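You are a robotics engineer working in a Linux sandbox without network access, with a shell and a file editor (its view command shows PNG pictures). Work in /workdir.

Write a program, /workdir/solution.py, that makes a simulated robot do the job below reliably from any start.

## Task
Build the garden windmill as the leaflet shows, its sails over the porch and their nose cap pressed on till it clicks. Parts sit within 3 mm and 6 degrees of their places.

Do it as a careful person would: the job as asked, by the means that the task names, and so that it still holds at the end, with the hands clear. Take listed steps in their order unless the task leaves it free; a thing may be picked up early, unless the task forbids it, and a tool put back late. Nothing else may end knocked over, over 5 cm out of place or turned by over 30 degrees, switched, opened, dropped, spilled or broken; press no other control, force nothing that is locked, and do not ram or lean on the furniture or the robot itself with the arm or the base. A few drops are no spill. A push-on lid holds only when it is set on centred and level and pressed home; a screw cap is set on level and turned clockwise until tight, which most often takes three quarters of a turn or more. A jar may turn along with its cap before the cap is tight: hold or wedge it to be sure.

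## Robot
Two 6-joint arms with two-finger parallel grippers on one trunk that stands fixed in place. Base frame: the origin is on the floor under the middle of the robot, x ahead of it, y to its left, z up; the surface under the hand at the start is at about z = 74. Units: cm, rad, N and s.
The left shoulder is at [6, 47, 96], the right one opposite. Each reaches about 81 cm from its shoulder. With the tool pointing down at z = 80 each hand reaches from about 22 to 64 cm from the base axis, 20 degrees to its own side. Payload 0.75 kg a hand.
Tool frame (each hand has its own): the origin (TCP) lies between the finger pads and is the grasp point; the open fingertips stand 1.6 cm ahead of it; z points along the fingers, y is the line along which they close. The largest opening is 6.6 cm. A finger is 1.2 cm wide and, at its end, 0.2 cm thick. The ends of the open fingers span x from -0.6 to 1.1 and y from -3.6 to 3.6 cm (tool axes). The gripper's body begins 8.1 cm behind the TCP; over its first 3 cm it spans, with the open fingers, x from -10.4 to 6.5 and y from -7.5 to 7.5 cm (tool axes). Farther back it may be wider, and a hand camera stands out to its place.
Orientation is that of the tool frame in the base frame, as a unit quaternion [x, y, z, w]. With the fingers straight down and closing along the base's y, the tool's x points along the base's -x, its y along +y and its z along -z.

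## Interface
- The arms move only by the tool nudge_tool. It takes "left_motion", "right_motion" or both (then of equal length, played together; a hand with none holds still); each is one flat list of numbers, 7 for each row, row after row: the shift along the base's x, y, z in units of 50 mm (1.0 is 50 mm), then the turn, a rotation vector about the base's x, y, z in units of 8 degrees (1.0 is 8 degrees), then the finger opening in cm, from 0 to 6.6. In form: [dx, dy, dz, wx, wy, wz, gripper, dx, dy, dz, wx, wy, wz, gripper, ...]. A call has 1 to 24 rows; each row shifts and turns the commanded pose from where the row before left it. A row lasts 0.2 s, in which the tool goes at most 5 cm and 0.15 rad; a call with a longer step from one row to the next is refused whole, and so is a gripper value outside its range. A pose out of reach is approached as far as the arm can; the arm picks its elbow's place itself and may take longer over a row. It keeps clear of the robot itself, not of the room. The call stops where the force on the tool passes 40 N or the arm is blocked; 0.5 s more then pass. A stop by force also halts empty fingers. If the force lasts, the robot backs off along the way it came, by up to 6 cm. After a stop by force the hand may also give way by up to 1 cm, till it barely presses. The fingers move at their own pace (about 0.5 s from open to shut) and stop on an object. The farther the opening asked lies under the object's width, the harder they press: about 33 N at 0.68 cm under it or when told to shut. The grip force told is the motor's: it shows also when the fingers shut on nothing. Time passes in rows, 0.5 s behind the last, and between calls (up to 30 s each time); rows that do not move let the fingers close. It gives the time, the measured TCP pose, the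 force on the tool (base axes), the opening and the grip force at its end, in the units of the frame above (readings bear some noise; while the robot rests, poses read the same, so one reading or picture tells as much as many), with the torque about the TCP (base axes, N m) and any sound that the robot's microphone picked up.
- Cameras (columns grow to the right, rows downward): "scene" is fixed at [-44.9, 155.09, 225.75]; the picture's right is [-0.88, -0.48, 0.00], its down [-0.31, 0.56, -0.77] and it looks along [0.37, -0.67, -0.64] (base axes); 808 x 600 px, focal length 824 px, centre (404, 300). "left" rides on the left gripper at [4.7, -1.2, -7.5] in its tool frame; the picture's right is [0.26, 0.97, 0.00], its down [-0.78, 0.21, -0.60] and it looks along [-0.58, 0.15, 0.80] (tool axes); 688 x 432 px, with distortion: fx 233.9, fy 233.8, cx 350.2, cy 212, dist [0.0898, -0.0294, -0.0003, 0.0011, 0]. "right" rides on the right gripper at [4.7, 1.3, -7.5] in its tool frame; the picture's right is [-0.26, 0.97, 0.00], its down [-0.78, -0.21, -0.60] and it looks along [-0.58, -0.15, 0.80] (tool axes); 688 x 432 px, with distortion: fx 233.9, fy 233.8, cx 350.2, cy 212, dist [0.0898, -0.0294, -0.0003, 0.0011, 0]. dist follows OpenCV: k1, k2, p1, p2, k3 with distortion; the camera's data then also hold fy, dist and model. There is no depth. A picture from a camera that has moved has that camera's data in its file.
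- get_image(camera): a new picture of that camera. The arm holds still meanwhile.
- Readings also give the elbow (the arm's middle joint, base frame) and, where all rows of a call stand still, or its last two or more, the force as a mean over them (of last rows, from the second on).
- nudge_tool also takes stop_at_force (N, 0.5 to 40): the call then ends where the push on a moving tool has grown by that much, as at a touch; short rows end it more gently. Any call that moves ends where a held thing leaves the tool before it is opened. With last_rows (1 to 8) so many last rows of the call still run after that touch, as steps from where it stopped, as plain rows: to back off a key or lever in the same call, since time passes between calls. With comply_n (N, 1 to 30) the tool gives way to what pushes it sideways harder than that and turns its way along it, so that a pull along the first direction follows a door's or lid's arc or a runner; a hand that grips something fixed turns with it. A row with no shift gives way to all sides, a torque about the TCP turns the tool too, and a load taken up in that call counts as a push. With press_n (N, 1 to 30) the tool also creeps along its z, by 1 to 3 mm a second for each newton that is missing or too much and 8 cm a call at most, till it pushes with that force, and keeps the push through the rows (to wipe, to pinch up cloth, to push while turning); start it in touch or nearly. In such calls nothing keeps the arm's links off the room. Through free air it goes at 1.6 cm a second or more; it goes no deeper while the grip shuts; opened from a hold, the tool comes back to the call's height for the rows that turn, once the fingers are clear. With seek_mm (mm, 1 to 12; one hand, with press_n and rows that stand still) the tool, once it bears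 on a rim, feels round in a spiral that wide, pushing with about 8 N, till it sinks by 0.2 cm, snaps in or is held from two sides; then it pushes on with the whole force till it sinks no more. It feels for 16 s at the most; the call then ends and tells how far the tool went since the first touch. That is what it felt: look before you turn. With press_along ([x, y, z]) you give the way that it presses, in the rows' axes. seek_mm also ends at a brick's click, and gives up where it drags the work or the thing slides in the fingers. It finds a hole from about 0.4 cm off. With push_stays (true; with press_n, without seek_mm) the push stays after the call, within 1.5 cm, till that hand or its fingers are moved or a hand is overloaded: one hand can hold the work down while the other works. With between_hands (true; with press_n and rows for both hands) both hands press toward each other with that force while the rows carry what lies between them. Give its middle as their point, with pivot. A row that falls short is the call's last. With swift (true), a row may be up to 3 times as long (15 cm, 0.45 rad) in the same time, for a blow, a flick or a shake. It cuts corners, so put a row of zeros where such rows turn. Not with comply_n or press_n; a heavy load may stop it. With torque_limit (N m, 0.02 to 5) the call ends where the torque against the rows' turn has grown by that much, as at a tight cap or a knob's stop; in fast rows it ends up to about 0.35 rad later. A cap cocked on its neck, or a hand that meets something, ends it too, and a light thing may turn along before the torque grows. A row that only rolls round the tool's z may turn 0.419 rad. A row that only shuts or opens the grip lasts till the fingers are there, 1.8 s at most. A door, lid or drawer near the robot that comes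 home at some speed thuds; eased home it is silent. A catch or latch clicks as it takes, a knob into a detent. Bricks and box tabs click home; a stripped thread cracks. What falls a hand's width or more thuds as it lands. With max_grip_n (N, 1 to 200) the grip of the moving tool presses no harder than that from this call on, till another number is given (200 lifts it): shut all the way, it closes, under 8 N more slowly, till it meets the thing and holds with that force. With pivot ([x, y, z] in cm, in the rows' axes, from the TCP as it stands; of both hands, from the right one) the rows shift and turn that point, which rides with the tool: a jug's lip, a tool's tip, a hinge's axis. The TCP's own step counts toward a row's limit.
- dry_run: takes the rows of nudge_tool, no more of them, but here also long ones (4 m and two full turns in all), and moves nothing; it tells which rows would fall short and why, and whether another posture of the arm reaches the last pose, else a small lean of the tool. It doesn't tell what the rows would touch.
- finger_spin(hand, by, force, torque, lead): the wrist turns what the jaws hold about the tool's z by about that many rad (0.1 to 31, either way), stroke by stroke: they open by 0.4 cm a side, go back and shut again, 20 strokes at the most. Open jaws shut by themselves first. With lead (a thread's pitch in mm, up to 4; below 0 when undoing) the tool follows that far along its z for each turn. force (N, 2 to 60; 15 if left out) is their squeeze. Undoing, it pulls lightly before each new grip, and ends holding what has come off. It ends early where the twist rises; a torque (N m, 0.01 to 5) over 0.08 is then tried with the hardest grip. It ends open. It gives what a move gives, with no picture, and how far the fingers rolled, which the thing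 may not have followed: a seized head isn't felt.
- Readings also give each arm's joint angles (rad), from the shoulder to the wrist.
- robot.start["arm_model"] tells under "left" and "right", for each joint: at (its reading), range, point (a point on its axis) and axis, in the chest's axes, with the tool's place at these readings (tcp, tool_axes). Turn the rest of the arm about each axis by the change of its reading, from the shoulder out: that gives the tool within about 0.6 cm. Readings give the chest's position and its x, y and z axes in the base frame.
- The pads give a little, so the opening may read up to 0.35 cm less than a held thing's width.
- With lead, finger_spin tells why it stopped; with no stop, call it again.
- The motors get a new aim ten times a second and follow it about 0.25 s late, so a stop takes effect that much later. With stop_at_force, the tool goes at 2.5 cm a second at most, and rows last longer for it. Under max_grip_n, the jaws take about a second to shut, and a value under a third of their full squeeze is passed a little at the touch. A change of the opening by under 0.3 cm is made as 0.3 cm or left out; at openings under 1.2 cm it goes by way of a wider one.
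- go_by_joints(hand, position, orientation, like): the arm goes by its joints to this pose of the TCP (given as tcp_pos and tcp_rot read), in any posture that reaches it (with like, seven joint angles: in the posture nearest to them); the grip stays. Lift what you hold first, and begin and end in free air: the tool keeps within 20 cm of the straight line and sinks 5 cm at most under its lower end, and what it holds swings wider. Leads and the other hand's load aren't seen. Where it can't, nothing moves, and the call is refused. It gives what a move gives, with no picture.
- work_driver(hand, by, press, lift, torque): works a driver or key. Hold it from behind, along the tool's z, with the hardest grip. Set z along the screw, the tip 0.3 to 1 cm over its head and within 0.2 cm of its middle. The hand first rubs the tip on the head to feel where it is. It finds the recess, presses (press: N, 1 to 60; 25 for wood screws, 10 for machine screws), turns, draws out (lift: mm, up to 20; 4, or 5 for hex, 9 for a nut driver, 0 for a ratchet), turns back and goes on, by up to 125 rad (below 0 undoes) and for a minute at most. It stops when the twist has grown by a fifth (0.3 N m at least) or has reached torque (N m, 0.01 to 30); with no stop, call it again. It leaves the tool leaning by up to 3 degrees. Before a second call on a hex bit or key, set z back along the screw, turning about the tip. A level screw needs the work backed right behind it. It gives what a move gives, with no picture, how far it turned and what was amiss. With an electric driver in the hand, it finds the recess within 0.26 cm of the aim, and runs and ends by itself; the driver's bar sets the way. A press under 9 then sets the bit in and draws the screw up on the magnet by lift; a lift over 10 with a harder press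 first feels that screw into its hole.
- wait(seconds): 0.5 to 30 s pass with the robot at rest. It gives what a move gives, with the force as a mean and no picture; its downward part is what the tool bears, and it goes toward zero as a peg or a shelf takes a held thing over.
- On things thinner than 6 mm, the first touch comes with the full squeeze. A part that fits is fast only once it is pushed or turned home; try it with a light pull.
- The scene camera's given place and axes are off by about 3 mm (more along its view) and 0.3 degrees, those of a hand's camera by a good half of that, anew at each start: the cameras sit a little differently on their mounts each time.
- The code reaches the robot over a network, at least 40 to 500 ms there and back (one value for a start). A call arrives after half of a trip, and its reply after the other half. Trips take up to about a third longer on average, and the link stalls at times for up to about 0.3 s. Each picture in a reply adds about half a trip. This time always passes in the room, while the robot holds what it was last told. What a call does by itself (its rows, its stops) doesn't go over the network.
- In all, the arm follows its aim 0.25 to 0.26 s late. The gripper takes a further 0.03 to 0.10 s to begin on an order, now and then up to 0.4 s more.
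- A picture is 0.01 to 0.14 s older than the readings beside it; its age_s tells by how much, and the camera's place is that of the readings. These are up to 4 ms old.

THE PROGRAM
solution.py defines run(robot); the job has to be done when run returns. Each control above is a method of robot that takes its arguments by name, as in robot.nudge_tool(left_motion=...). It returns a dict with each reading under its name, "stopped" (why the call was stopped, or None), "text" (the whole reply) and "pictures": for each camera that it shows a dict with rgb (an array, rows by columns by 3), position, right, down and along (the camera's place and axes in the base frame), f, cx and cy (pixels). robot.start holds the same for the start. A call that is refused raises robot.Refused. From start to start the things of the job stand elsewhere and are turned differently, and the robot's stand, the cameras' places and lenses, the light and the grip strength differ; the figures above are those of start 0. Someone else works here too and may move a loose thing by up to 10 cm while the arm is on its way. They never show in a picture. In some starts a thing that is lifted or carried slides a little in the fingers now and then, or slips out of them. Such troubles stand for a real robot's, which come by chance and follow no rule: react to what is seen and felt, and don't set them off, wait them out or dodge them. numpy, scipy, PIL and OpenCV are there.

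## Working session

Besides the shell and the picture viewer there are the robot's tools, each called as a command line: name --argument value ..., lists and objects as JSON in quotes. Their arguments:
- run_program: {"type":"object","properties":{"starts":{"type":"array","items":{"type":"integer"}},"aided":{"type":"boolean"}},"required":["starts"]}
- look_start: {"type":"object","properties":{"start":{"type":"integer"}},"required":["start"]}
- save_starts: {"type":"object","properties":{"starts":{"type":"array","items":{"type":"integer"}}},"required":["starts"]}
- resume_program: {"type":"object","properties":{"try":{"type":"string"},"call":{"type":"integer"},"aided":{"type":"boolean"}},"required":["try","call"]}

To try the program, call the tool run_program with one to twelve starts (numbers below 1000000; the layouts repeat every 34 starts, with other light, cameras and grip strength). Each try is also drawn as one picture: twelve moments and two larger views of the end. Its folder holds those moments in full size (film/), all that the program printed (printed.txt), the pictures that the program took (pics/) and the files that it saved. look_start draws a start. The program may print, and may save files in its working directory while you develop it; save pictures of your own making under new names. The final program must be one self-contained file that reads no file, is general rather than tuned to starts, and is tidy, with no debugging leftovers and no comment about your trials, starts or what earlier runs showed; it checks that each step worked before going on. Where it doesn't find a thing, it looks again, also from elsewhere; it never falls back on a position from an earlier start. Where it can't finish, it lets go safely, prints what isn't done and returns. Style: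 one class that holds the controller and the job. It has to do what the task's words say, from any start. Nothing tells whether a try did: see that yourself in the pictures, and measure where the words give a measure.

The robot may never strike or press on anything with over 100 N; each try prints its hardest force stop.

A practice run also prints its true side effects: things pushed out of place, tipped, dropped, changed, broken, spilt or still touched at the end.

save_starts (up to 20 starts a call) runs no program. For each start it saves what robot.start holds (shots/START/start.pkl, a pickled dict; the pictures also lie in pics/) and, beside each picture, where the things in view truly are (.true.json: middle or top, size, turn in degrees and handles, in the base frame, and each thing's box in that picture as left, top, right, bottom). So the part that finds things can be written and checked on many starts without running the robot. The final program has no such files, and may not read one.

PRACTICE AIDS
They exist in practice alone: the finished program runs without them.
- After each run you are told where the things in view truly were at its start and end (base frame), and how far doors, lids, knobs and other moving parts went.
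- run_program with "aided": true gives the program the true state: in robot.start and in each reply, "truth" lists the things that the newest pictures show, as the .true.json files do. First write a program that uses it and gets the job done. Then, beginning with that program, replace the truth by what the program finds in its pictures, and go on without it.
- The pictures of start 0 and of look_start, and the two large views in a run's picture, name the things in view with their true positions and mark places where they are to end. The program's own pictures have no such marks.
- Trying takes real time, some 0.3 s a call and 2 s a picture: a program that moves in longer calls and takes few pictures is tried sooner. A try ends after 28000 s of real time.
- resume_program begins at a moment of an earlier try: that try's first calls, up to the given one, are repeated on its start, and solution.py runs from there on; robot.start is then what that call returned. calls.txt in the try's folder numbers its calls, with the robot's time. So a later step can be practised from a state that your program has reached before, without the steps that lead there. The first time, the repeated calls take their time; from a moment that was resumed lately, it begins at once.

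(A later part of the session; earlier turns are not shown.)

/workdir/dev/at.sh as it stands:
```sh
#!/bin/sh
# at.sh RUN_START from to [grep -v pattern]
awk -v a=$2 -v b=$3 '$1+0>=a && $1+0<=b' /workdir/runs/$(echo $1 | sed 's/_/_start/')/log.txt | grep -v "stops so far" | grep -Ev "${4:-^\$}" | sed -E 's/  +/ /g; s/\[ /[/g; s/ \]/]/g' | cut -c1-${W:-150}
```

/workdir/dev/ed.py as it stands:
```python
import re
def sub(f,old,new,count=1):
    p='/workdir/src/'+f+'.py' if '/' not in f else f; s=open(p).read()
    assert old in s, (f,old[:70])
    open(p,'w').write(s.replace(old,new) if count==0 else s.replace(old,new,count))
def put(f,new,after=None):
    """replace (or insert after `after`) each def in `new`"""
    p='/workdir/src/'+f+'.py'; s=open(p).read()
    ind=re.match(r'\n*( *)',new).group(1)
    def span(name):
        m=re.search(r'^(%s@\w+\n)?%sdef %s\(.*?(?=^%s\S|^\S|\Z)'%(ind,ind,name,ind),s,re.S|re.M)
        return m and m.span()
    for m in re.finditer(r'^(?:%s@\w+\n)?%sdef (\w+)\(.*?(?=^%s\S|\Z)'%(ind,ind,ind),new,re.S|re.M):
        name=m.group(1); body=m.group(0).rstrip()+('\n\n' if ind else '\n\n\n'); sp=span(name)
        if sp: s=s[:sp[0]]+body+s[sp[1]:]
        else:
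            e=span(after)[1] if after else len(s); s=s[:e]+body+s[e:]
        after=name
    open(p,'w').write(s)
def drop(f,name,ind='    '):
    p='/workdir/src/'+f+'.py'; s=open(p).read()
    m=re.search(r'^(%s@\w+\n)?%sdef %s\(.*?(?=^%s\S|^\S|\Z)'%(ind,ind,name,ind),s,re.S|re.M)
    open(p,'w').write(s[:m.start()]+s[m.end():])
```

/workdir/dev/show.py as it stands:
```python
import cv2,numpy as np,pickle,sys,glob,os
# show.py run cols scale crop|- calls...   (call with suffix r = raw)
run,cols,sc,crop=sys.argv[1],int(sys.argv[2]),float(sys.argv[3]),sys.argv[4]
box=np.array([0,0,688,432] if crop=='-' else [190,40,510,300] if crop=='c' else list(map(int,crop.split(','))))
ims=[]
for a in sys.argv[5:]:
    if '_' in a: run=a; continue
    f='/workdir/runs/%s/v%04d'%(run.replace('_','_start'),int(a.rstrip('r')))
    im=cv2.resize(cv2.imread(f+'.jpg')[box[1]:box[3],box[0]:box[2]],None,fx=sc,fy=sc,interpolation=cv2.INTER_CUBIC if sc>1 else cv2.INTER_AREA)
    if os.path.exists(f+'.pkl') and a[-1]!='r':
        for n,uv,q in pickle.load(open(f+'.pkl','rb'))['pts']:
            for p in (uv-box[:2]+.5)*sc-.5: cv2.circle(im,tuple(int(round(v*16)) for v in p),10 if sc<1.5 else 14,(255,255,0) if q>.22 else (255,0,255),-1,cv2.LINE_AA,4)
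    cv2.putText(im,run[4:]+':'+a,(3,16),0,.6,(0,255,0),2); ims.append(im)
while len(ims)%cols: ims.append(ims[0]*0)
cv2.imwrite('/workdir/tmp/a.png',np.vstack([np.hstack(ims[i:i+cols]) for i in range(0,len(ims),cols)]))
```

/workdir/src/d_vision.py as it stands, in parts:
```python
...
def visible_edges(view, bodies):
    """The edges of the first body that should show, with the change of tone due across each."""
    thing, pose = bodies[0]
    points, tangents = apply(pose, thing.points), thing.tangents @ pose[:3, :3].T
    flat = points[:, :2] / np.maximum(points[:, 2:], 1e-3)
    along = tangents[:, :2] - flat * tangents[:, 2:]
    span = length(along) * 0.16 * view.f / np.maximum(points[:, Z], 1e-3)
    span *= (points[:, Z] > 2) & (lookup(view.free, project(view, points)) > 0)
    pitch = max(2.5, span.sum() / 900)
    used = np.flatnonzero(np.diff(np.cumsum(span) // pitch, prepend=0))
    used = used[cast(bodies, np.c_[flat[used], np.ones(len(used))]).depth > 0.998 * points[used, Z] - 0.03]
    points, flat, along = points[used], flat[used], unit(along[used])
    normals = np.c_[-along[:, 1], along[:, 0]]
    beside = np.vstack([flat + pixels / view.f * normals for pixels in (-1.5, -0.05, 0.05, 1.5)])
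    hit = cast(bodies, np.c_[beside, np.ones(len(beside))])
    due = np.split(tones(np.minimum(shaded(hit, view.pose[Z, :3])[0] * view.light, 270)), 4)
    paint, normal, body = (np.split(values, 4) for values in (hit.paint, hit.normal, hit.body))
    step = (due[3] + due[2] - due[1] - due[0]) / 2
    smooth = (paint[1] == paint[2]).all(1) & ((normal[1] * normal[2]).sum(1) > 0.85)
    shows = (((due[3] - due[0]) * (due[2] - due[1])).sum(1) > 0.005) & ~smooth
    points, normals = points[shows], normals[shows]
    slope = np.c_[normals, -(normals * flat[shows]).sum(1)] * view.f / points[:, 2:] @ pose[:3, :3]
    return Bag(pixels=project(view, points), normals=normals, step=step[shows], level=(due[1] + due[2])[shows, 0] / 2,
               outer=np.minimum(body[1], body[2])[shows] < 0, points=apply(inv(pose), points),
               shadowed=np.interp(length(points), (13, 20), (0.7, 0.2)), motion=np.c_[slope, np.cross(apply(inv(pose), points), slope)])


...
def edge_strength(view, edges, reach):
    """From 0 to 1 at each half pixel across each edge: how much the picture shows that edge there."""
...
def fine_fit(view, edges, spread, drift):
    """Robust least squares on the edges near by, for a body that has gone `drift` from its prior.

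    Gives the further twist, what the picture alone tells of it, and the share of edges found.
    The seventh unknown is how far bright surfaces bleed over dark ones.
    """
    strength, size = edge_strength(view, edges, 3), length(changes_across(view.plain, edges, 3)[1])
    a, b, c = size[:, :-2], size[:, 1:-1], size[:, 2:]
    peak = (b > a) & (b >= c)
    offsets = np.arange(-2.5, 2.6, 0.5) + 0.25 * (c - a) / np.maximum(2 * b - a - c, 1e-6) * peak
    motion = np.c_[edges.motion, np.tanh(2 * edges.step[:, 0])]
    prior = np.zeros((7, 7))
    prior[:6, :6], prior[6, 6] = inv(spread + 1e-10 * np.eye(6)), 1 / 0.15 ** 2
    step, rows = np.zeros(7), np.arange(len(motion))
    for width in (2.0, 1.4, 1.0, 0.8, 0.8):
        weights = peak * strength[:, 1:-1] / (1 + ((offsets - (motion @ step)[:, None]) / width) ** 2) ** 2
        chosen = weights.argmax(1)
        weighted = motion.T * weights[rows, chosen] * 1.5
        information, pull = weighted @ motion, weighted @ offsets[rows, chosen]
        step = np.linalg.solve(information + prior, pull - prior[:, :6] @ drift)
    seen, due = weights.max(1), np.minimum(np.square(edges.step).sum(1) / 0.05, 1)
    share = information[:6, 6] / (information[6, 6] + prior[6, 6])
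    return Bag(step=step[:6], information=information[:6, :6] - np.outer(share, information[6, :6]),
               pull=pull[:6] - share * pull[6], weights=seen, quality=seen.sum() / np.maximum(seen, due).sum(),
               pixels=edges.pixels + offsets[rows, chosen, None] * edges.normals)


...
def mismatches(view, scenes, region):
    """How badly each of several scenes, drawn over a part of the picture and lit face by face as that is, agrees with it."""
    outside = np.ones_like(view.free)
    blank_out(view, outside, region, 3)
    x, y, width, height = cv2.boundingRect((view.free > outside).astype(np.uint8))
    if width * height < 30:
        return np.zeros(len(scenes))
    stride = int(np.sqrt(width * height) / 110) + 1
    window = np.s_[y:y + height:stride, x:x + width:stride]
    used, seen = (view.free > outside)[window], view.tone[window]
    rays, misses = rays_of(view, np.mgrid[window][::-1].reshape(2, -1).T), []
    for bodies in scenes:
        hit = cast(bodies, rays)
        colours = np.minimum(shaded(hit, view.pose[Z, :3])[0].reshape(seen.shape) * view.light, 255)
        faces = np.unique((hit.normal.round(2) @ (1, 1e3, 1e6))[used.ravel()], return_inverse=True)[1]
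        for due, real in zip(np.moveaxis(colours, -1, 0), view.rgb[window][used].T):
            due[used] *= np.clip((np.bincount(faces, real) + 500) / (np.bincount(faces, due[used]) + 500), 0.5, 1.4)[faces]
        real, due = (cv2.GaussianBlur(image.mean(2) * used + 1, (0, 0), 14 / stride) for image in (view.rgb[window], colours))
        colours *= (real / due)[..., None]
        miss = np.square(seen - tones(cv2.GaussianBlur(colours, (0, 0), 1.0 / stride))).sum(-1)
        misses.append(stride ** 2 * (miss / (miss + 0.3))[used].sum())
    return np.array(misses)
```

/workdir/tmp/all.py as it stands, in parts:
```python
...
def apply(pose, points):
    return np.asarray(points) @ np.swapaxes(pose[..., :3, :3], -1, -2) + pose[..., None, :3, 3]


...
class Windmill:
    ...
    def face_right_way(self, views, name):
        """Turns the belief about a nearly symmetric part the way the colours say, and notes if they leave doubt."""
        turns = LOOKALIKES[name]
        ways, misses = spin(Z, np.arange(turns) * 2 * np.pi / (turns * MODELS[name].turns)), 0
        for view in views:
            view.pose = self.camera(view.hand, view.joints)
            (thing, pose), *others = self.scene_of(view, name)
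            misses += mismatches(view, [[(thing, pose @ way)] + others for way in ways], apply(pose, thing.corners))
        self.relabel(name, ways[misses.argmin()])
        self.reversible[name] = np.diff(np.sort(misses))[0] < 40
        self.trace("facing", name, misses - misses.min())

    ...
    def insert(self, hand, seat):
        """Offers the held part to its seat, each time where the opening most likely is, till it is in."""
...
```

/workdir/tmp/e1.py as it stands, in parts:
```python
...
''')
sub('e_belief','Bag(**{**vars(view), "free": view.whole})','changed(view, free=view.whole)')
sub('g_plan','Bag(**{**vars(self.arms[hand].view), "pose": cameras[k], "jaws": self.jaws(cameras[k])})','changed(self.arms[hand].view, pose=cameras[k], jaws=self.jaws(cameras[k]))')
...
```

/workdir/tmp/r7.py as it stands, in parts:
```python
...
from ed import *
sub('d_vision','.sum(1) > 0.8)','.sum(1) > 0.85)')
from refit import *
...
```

```bash
cd /workdir && python - <<'E'
import sys; sys.path.insert(0,'dev')
from ed import *
sub('d_vision','''        misses.append(stride ** 2 * (miss / (miss + 0.3))[used].sum())
''','''        misses.append(stride ** 2 * (miss / (miss + 0.3))[used].sum() - 8 * edge_credit(view, bodies))
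''')
put('d_vision','''
def edge_credit(view, bodies):
    """How many of the first body's edges show in the picture, less a share of those that should."""
    edges = visible_edges(view, bodies)
    return (edge_strength(view, edges, 1).max(1) - 0.25 * edges.due).sum() if len(edges.due) else 0
''',after='far_fit')
sub('d_vision','''    seen, due = weights.max(1), np.minimum(np.square(edges.step).sum(1) / 0.05, 1)
''','''    seen = weights.max(1)
''')
sub('d_vision','np.maximum(seen, due).sum()','np.maximum(seen, edges.due).sum()')
sub('d_vision','''points=apply(inv(pose), points),
''','''due=np.minimum(np.square(step[shows]).sum(1) / 0.05, 1),
''')
sub('e_belief','np.diff(np.sort(misses))[0] < 40','np.diff(np.sort(misses))[0] < 90')
E
grep -n "edges.points\|\.edges" src/*.py; for a in "51 760 800" "52 760 800" "54 835 870" "57 878 960" "58 838 870" "59 755 790"; do set -- $a; echo "## $1"; W=140 dev/at.sh 037_$1 $2 $3 "cand|hover|lower" | grep -v "^[0-9]* look left" | head -14; done
```

```text
src/d_vision.py:338:                fit.pull, fit.step, fit.edges = fit.pull + fit.information @ drift, drift + step, edges
## 51
762 look right dec:28 cre:59 rac:40 med:66 lar:58 rai3:49 rai6:46 rai7:51 rai2:60 nos:63 flo:34
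769 look right dec:31 cre:59 rac:40 red:42 med:65 lar:62 rai3:53 rai6:49 rai7:57 rai2:59 nos:59 flo:34
774 look right cre:61 dec:25 rac:39 med:58 lar:55 rai3:55 rai6:41 rai4:38 rai7:48 rai2:56 nos:67 flo:44
774 left floor True [0.03 0.02 0.01 -0. -0.01 -0.]
774 ===== shaft cpu 128
774 plan shaft to floor skew 0.00 right 0.22 0.80 0.50
776 look right cre:67 roo:63 red:33 blo:29 sha:22
776 TROUBLE Trouble with the shaft: the shaft is not where it was. ['advance', '<genexpr>', 'carry', 'take', 'reach_for']
778 look right cre:63 red:35 fin:58 blo:50 sha:36
780 look right cre:59 roo:67 red:50 fin:50 blo:51 sha:42
780 review shaft 2
780 ===== shaft cpu 129
780 plan shaft to floor skew 0.00 right 0.31 0.80 0.64
782 look right roo:69 red:34 cre:56 blo:33 sha:25
## 52
762 look right dec:36 med:35 lar:65 rai3:64 red:74 rai6:64 rai7:60 rai2:49 flo:35
767 look right dec:28 med:39 lar:56 rac:31 red:76 rai3:64 rai6:55 rai7:68 rai2:54 flo:46
768 left floor True [0.02 0.03 -0.01 -0. 0. -0.01]
768 ===== shaft cpu 186
768 plan shaft to floor skew 0.00 right 0.51 0.80 0.34
772 look right cre:69 blo:36 sha:19 fin:43
772 TROUBLE Trouble with the shaft: the shaft is not where it was. ['advance', '<genexpr>', 'carry', 'take', 'reach_for']
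774 look right roo:65 cre:68 red:30 nos:34 blo:80 sha:44 fin:61
777 look right cre:59 roo:57 blo:66 sha:44 fin:38
777 review shaft 2
777 ===== shaft cpu 187
777 plan shaft to floor skew 0.00 right 0.60 0.80 -0.34
780 look right roo:69 cre:53 red:54 blo:77 sha:47
784 look right blo:80 sha:45 roo:68 cre:55
## 54
835 look right dec:26 lar:54 rac:22 rai7:64 rai2:57 rai6:60 rai8:28 flo:39
840 look right dec:27 foo:26 lar:53 rac:19 rai7:64 rai3:57 rai2:62 rai6:56 rai8:38 flo:46
841 left floor True [-0.04 -0.01 -0.02 -0. -0. -0.]
841 ===== shaft cpu 253
841 plan shaft to floor skew 0.00 right 0.19 0.80 0.50
844 look right cre:70 roo:48 red:40 nos:82 blo:23 sha:19
844 TROUBLE Trouble with the shaft: the shaft is not where it was. ['advance', '<genexpr>', 'carry', 'take', 'reach_for']
846 look right roo:65 blo:63 sha:34
848 look right roo:64 cre:87 nos:56 blo:43 sha:22
850 look right red:52 cre:65 blo:81 sha:45
850 review shaft 1
850 ===== shaft cpu 254
850 plan shaft to floor skew 0.00 right 0.36 0.80 0.34
852 look right red:56 roo:60 cre:72 blo:19 sha:20
## 57
878 look right dec:31 med:61 lar:49 rai3:56 rai6:63 rai7:59 flo:36
883 look right dec:30 rac:38 rai3:58 rai6:69 rai7:58 flo:45
883 left floor True [0.02 0.07 -0.04 -0.01 -0.01 -0.]
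883 ===== shaft cpu 195
883 plan shaft to floor skew 0.00 right 0.11 0.80 0.64
885 look right cre:76 nos:59 roo:57 blo:27 sha:5
885 TROUBLE Trouble with the shaft: the shaft is not where it was. ['advance', '<genexpr>', 'carry', 'take', 'reach_for']
887 upset block 0.30 [-0.41 -0.05 0. -0. -0. 0.02] 54.94 26.01
887 look right roo:53 blo:65 sha:20
889 look right roo:51 blo:60 sha:19
889 review shaft -2
892 look right cre:60 roo:62 red:44 fin:59 blo:67 sha:51
894 look right roo:66 cre:71 nos:70 blo:51 sha:29
894 review block 2
## 58
839 look right dec:20 foo:30 red:60 lar:29 rac:51 rai4:58 rai5:55 rai6:51 roo:48 rai3:64 rai7:62 cre:74 rai2:50 fin:51 flo:41
840 left floor True [0.07 0.12 0.01 0. 0. -0.01]
840 ===== shaft cpu 233
840 plan shaft to floor skew 0.00 right 0.39 0.80 0.34
844 look right roo:61 cre:50 fin:70 blo:31 sha:24
844 TROUBLE Trouble with the shaft: the shaft is not where it was. ['advance', '<genexpr>', 'carry', 'take', 'reach_for']
847 look right red:40 roo:69 cre:65 nos:53 rai3:43 blo:62 sha:50
849 look right roo:62 cre:69 fin:58 blo:53 sha:30
849 review shaft 2
849 ===== shaft cpu 234
849 plan shaft to floor skew 0.00 right 0.49 0.80 0.50
851 look right roo:65 cre:57 fin:57 blo:22 sha:27
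855 look right roo:61 blo:40 sha:20 fin:63
855 at grip [-0.05 0.02 0.37 -0. 0. -0.]
## 59
758 look right dec:38 med:61 lar:74 rac:57 cre:70 rai3:59 rai6:58 rai7:64 rai2:60 flo:33
763 look right dec:28 med:39 lar:74 rac:47 cre:70 rai3:68 rai6:49 rai7:57 rai2:62 flo:42
763 left floor True [-0.06 0.01 -0.02 -0.01 0. 0.]
763 ===== shaft cpu 109
763 plan shaft to floor skew 0.00 right 0.42 0.80 0.34
765 look right red:59 roo:55 blo:35 sha:18
765 TROUBLE Trouble with the shaft: the shaft is not where it was. ['advance', '<genexpr>', 'carry', 'take', 'reach_for']
767 look right roo:52 red:59 cre:64 nos:59 fin:68 blo:63 sha:47
770 look right cre:61 roo:58 foo:32 flo:35 dec:49 nos:52 med:12 lar:14 rai1:40 por:27 rai2:38 fin:74 blo:68 sha:32
770 review shaft 2
770 ===== shaft cpu 110
770 plan shaft to floor skew 0.00 right 0.60 0.80 0.34
772 look right red:58 roo:56 blo:36 sha:19
776 look right blo:37 roo:61 red:55 sha:19
```

```bash
cd /workdir && python dev/show.py 037_57 4 2 230,0,480,260 885r 887r 889r 894r 885 887 889 894 037_59 765r 037_54 844r 848r 037_52 772r; W=140 dev/at.sh 037_57 894 975 "cand|hover|lower" | cut -c1-120 | head -30
```

```text
894 look right roo:66 cre:71 nos:70 blo:51 sha:29
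894 review block 2
925 TROUBLE Trouble with the shaft: the shaft is nowhere to be seen. []
928 look right roo:58 blo:66 sha:19
931 look right cre:69 roo:68 red:71 fin:68 nos:64 blo:55 sha:37
934 look right cre:61 roo:51 blo:45 sha:43
934 review shaft 1
934 ===== shaft cpu 199
934 plan shaft to floor skew 0.00 right 0.27 0.80 0.50
936 look right roo:63 red:48 cre:76 nos:65 blo:32 sha:22
940 look right blo:43 roo:63 sha:27 cre:60 nos:57
940 at grip [-0.03 0.01 0. 0. -0. -0.]
943 look right blo:19 roo:65 red:42 cre:79 sha:33
943 held 0.78 [0.02 0.01 -0.01 -0. -0. -0.]
946 upset shaft 0.30 [0.08 -0.46 -0.03 -0.06 -0.01 0.] 13.90 7.40
946 look right flo:54 sma:67 rac:34 sha:44
950 look right sma:66 flo:47 med:95 rac:42 sha:43
953 look right sma:66 flo:47 rac:36 sha:44
958 look right sma:65 med:85 flo:41 rac:39 rai4:79 sha:40
963 look right flo:56 sma:59 rac:48 sha:35
963 left shaft True [0.01 0. -0. -0. -0. -0.01]
963 ===== roof cpu 200
963 plan roof to floor skew 0.00 right 0.20 5.80 0.34
965 look right blo:70 red:51 cre:54 roo:50
968 look right roo:37 blo:69 cre:67
968 at grip [0.01 0.02 0.01 -0. 0. -0.]
971 look right blo:68 red:51 cre:60 roo:48
971 held 5.71 [0.01 0.05 -0.08 -0. 0. 0.]
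974 look right dec:31 foo:38 cre:66 rac:38 rai4:54 rai3:51 fin:57 roo:36
```

View /workdir/tmp/a.png

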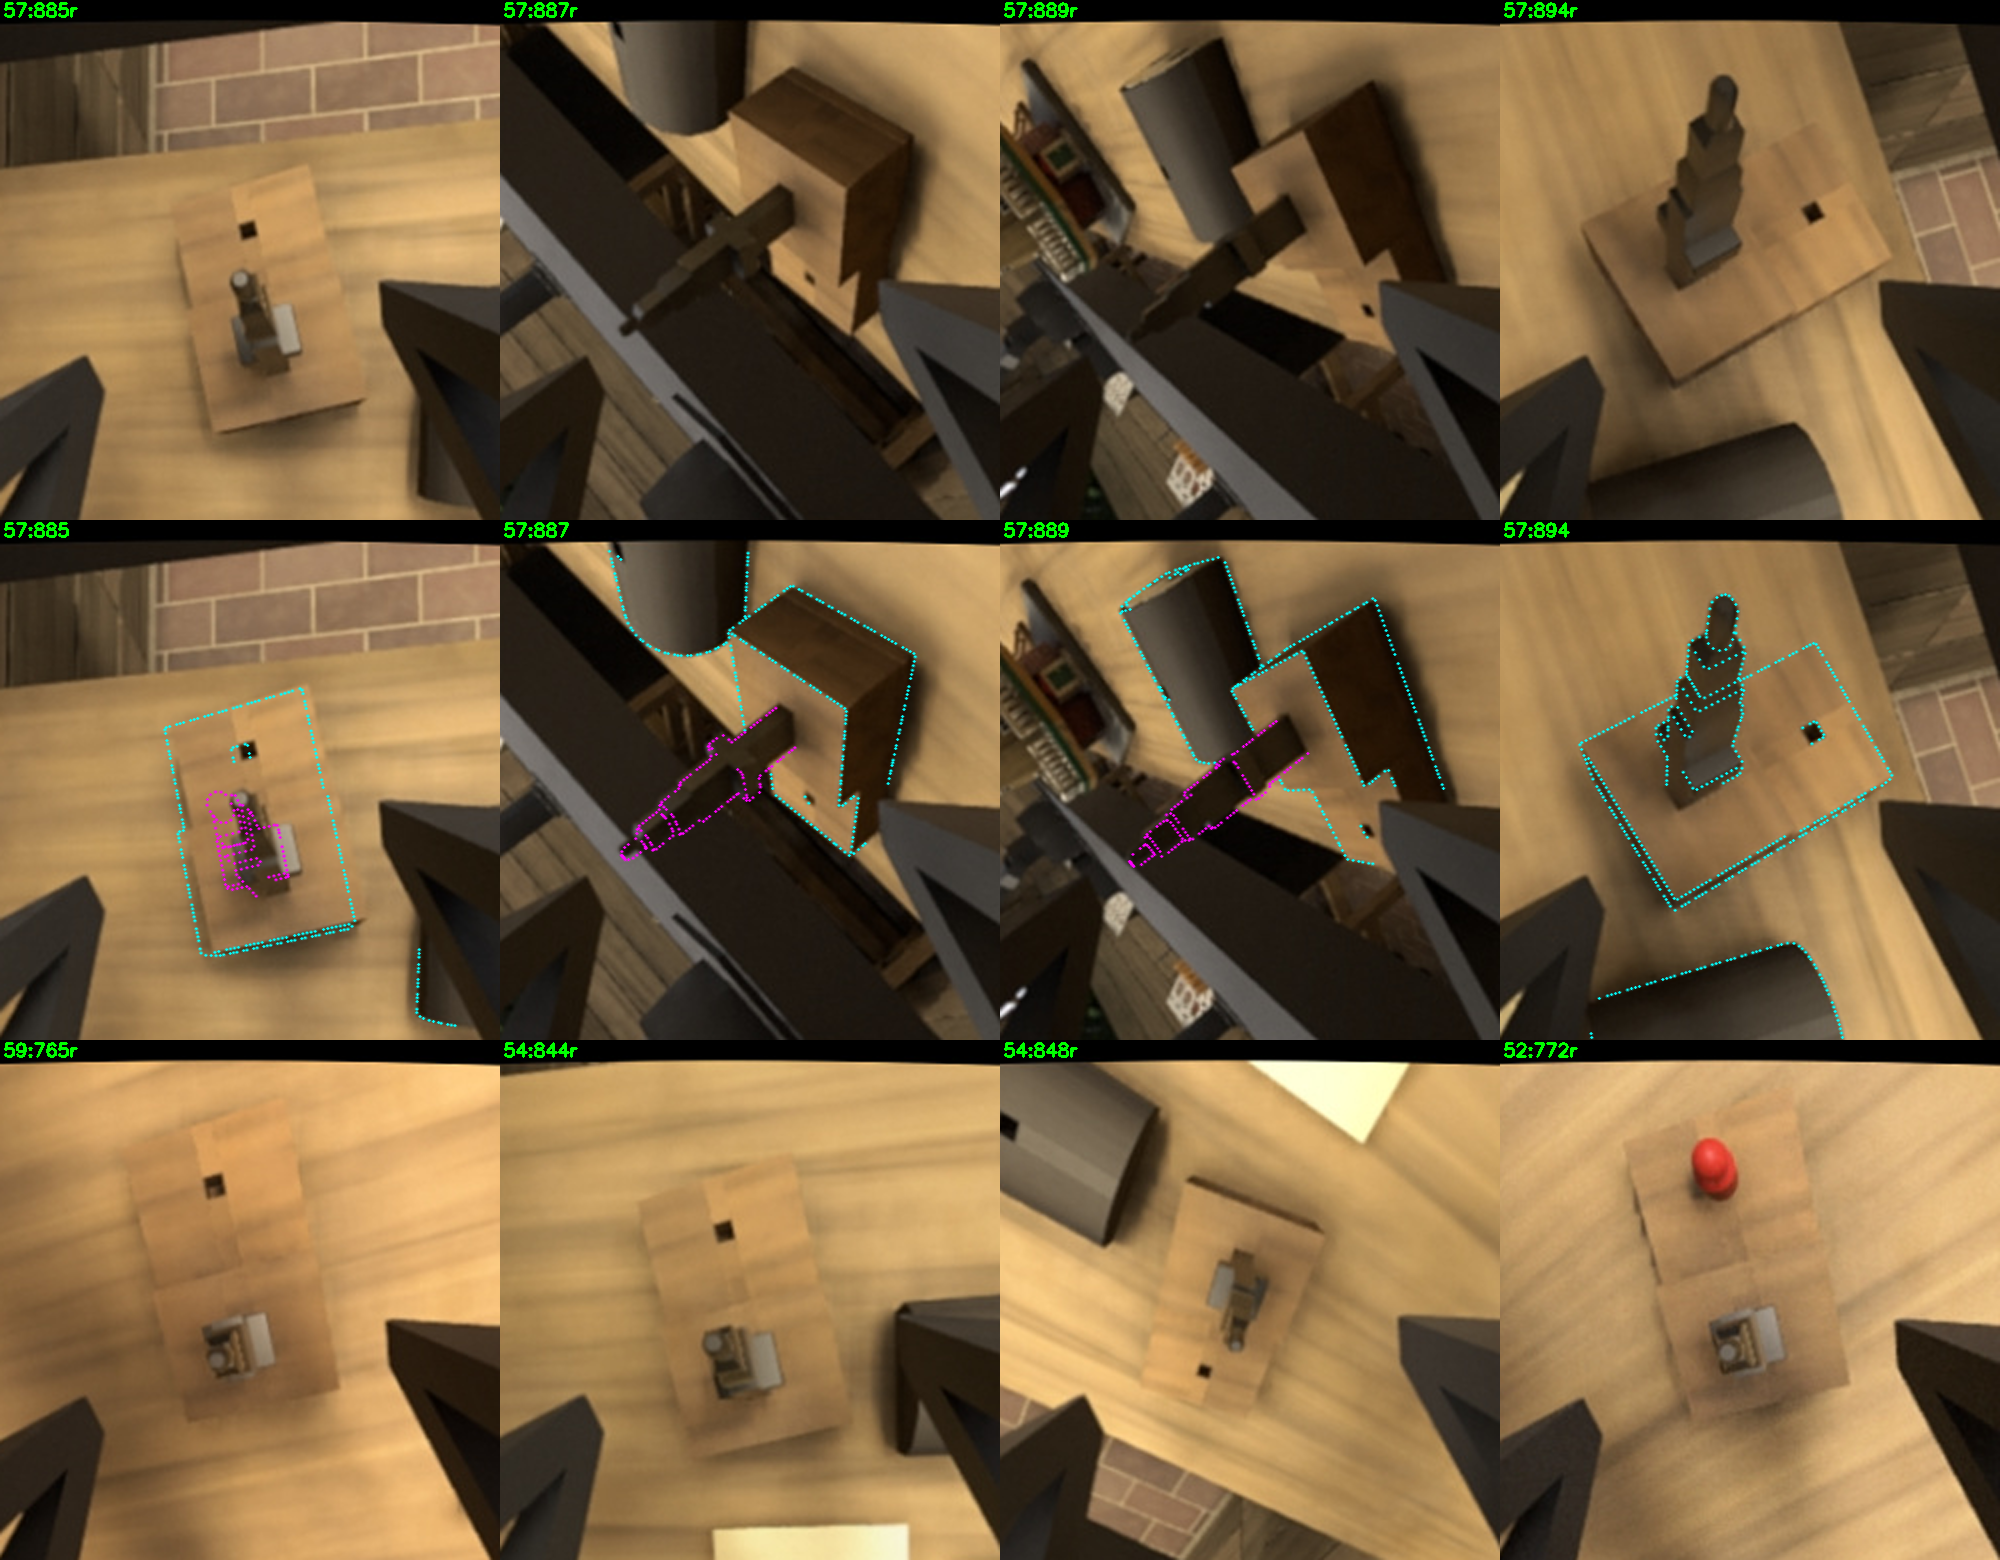

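```bash
cd /workdir && ls && wc -l src/*
```

```text
dev
pics
runs
shots
solution.py
src
start0
tmp
   117 src/a_geom.py
   223 src/b_models.py
   140 src/c_arm.py
   391 src/d_vision.py
   440 src/e_belief.py
   107 src/f_motion.py
   281 src/g_plan.py
   472 src/h_job.py
  2171 total
```

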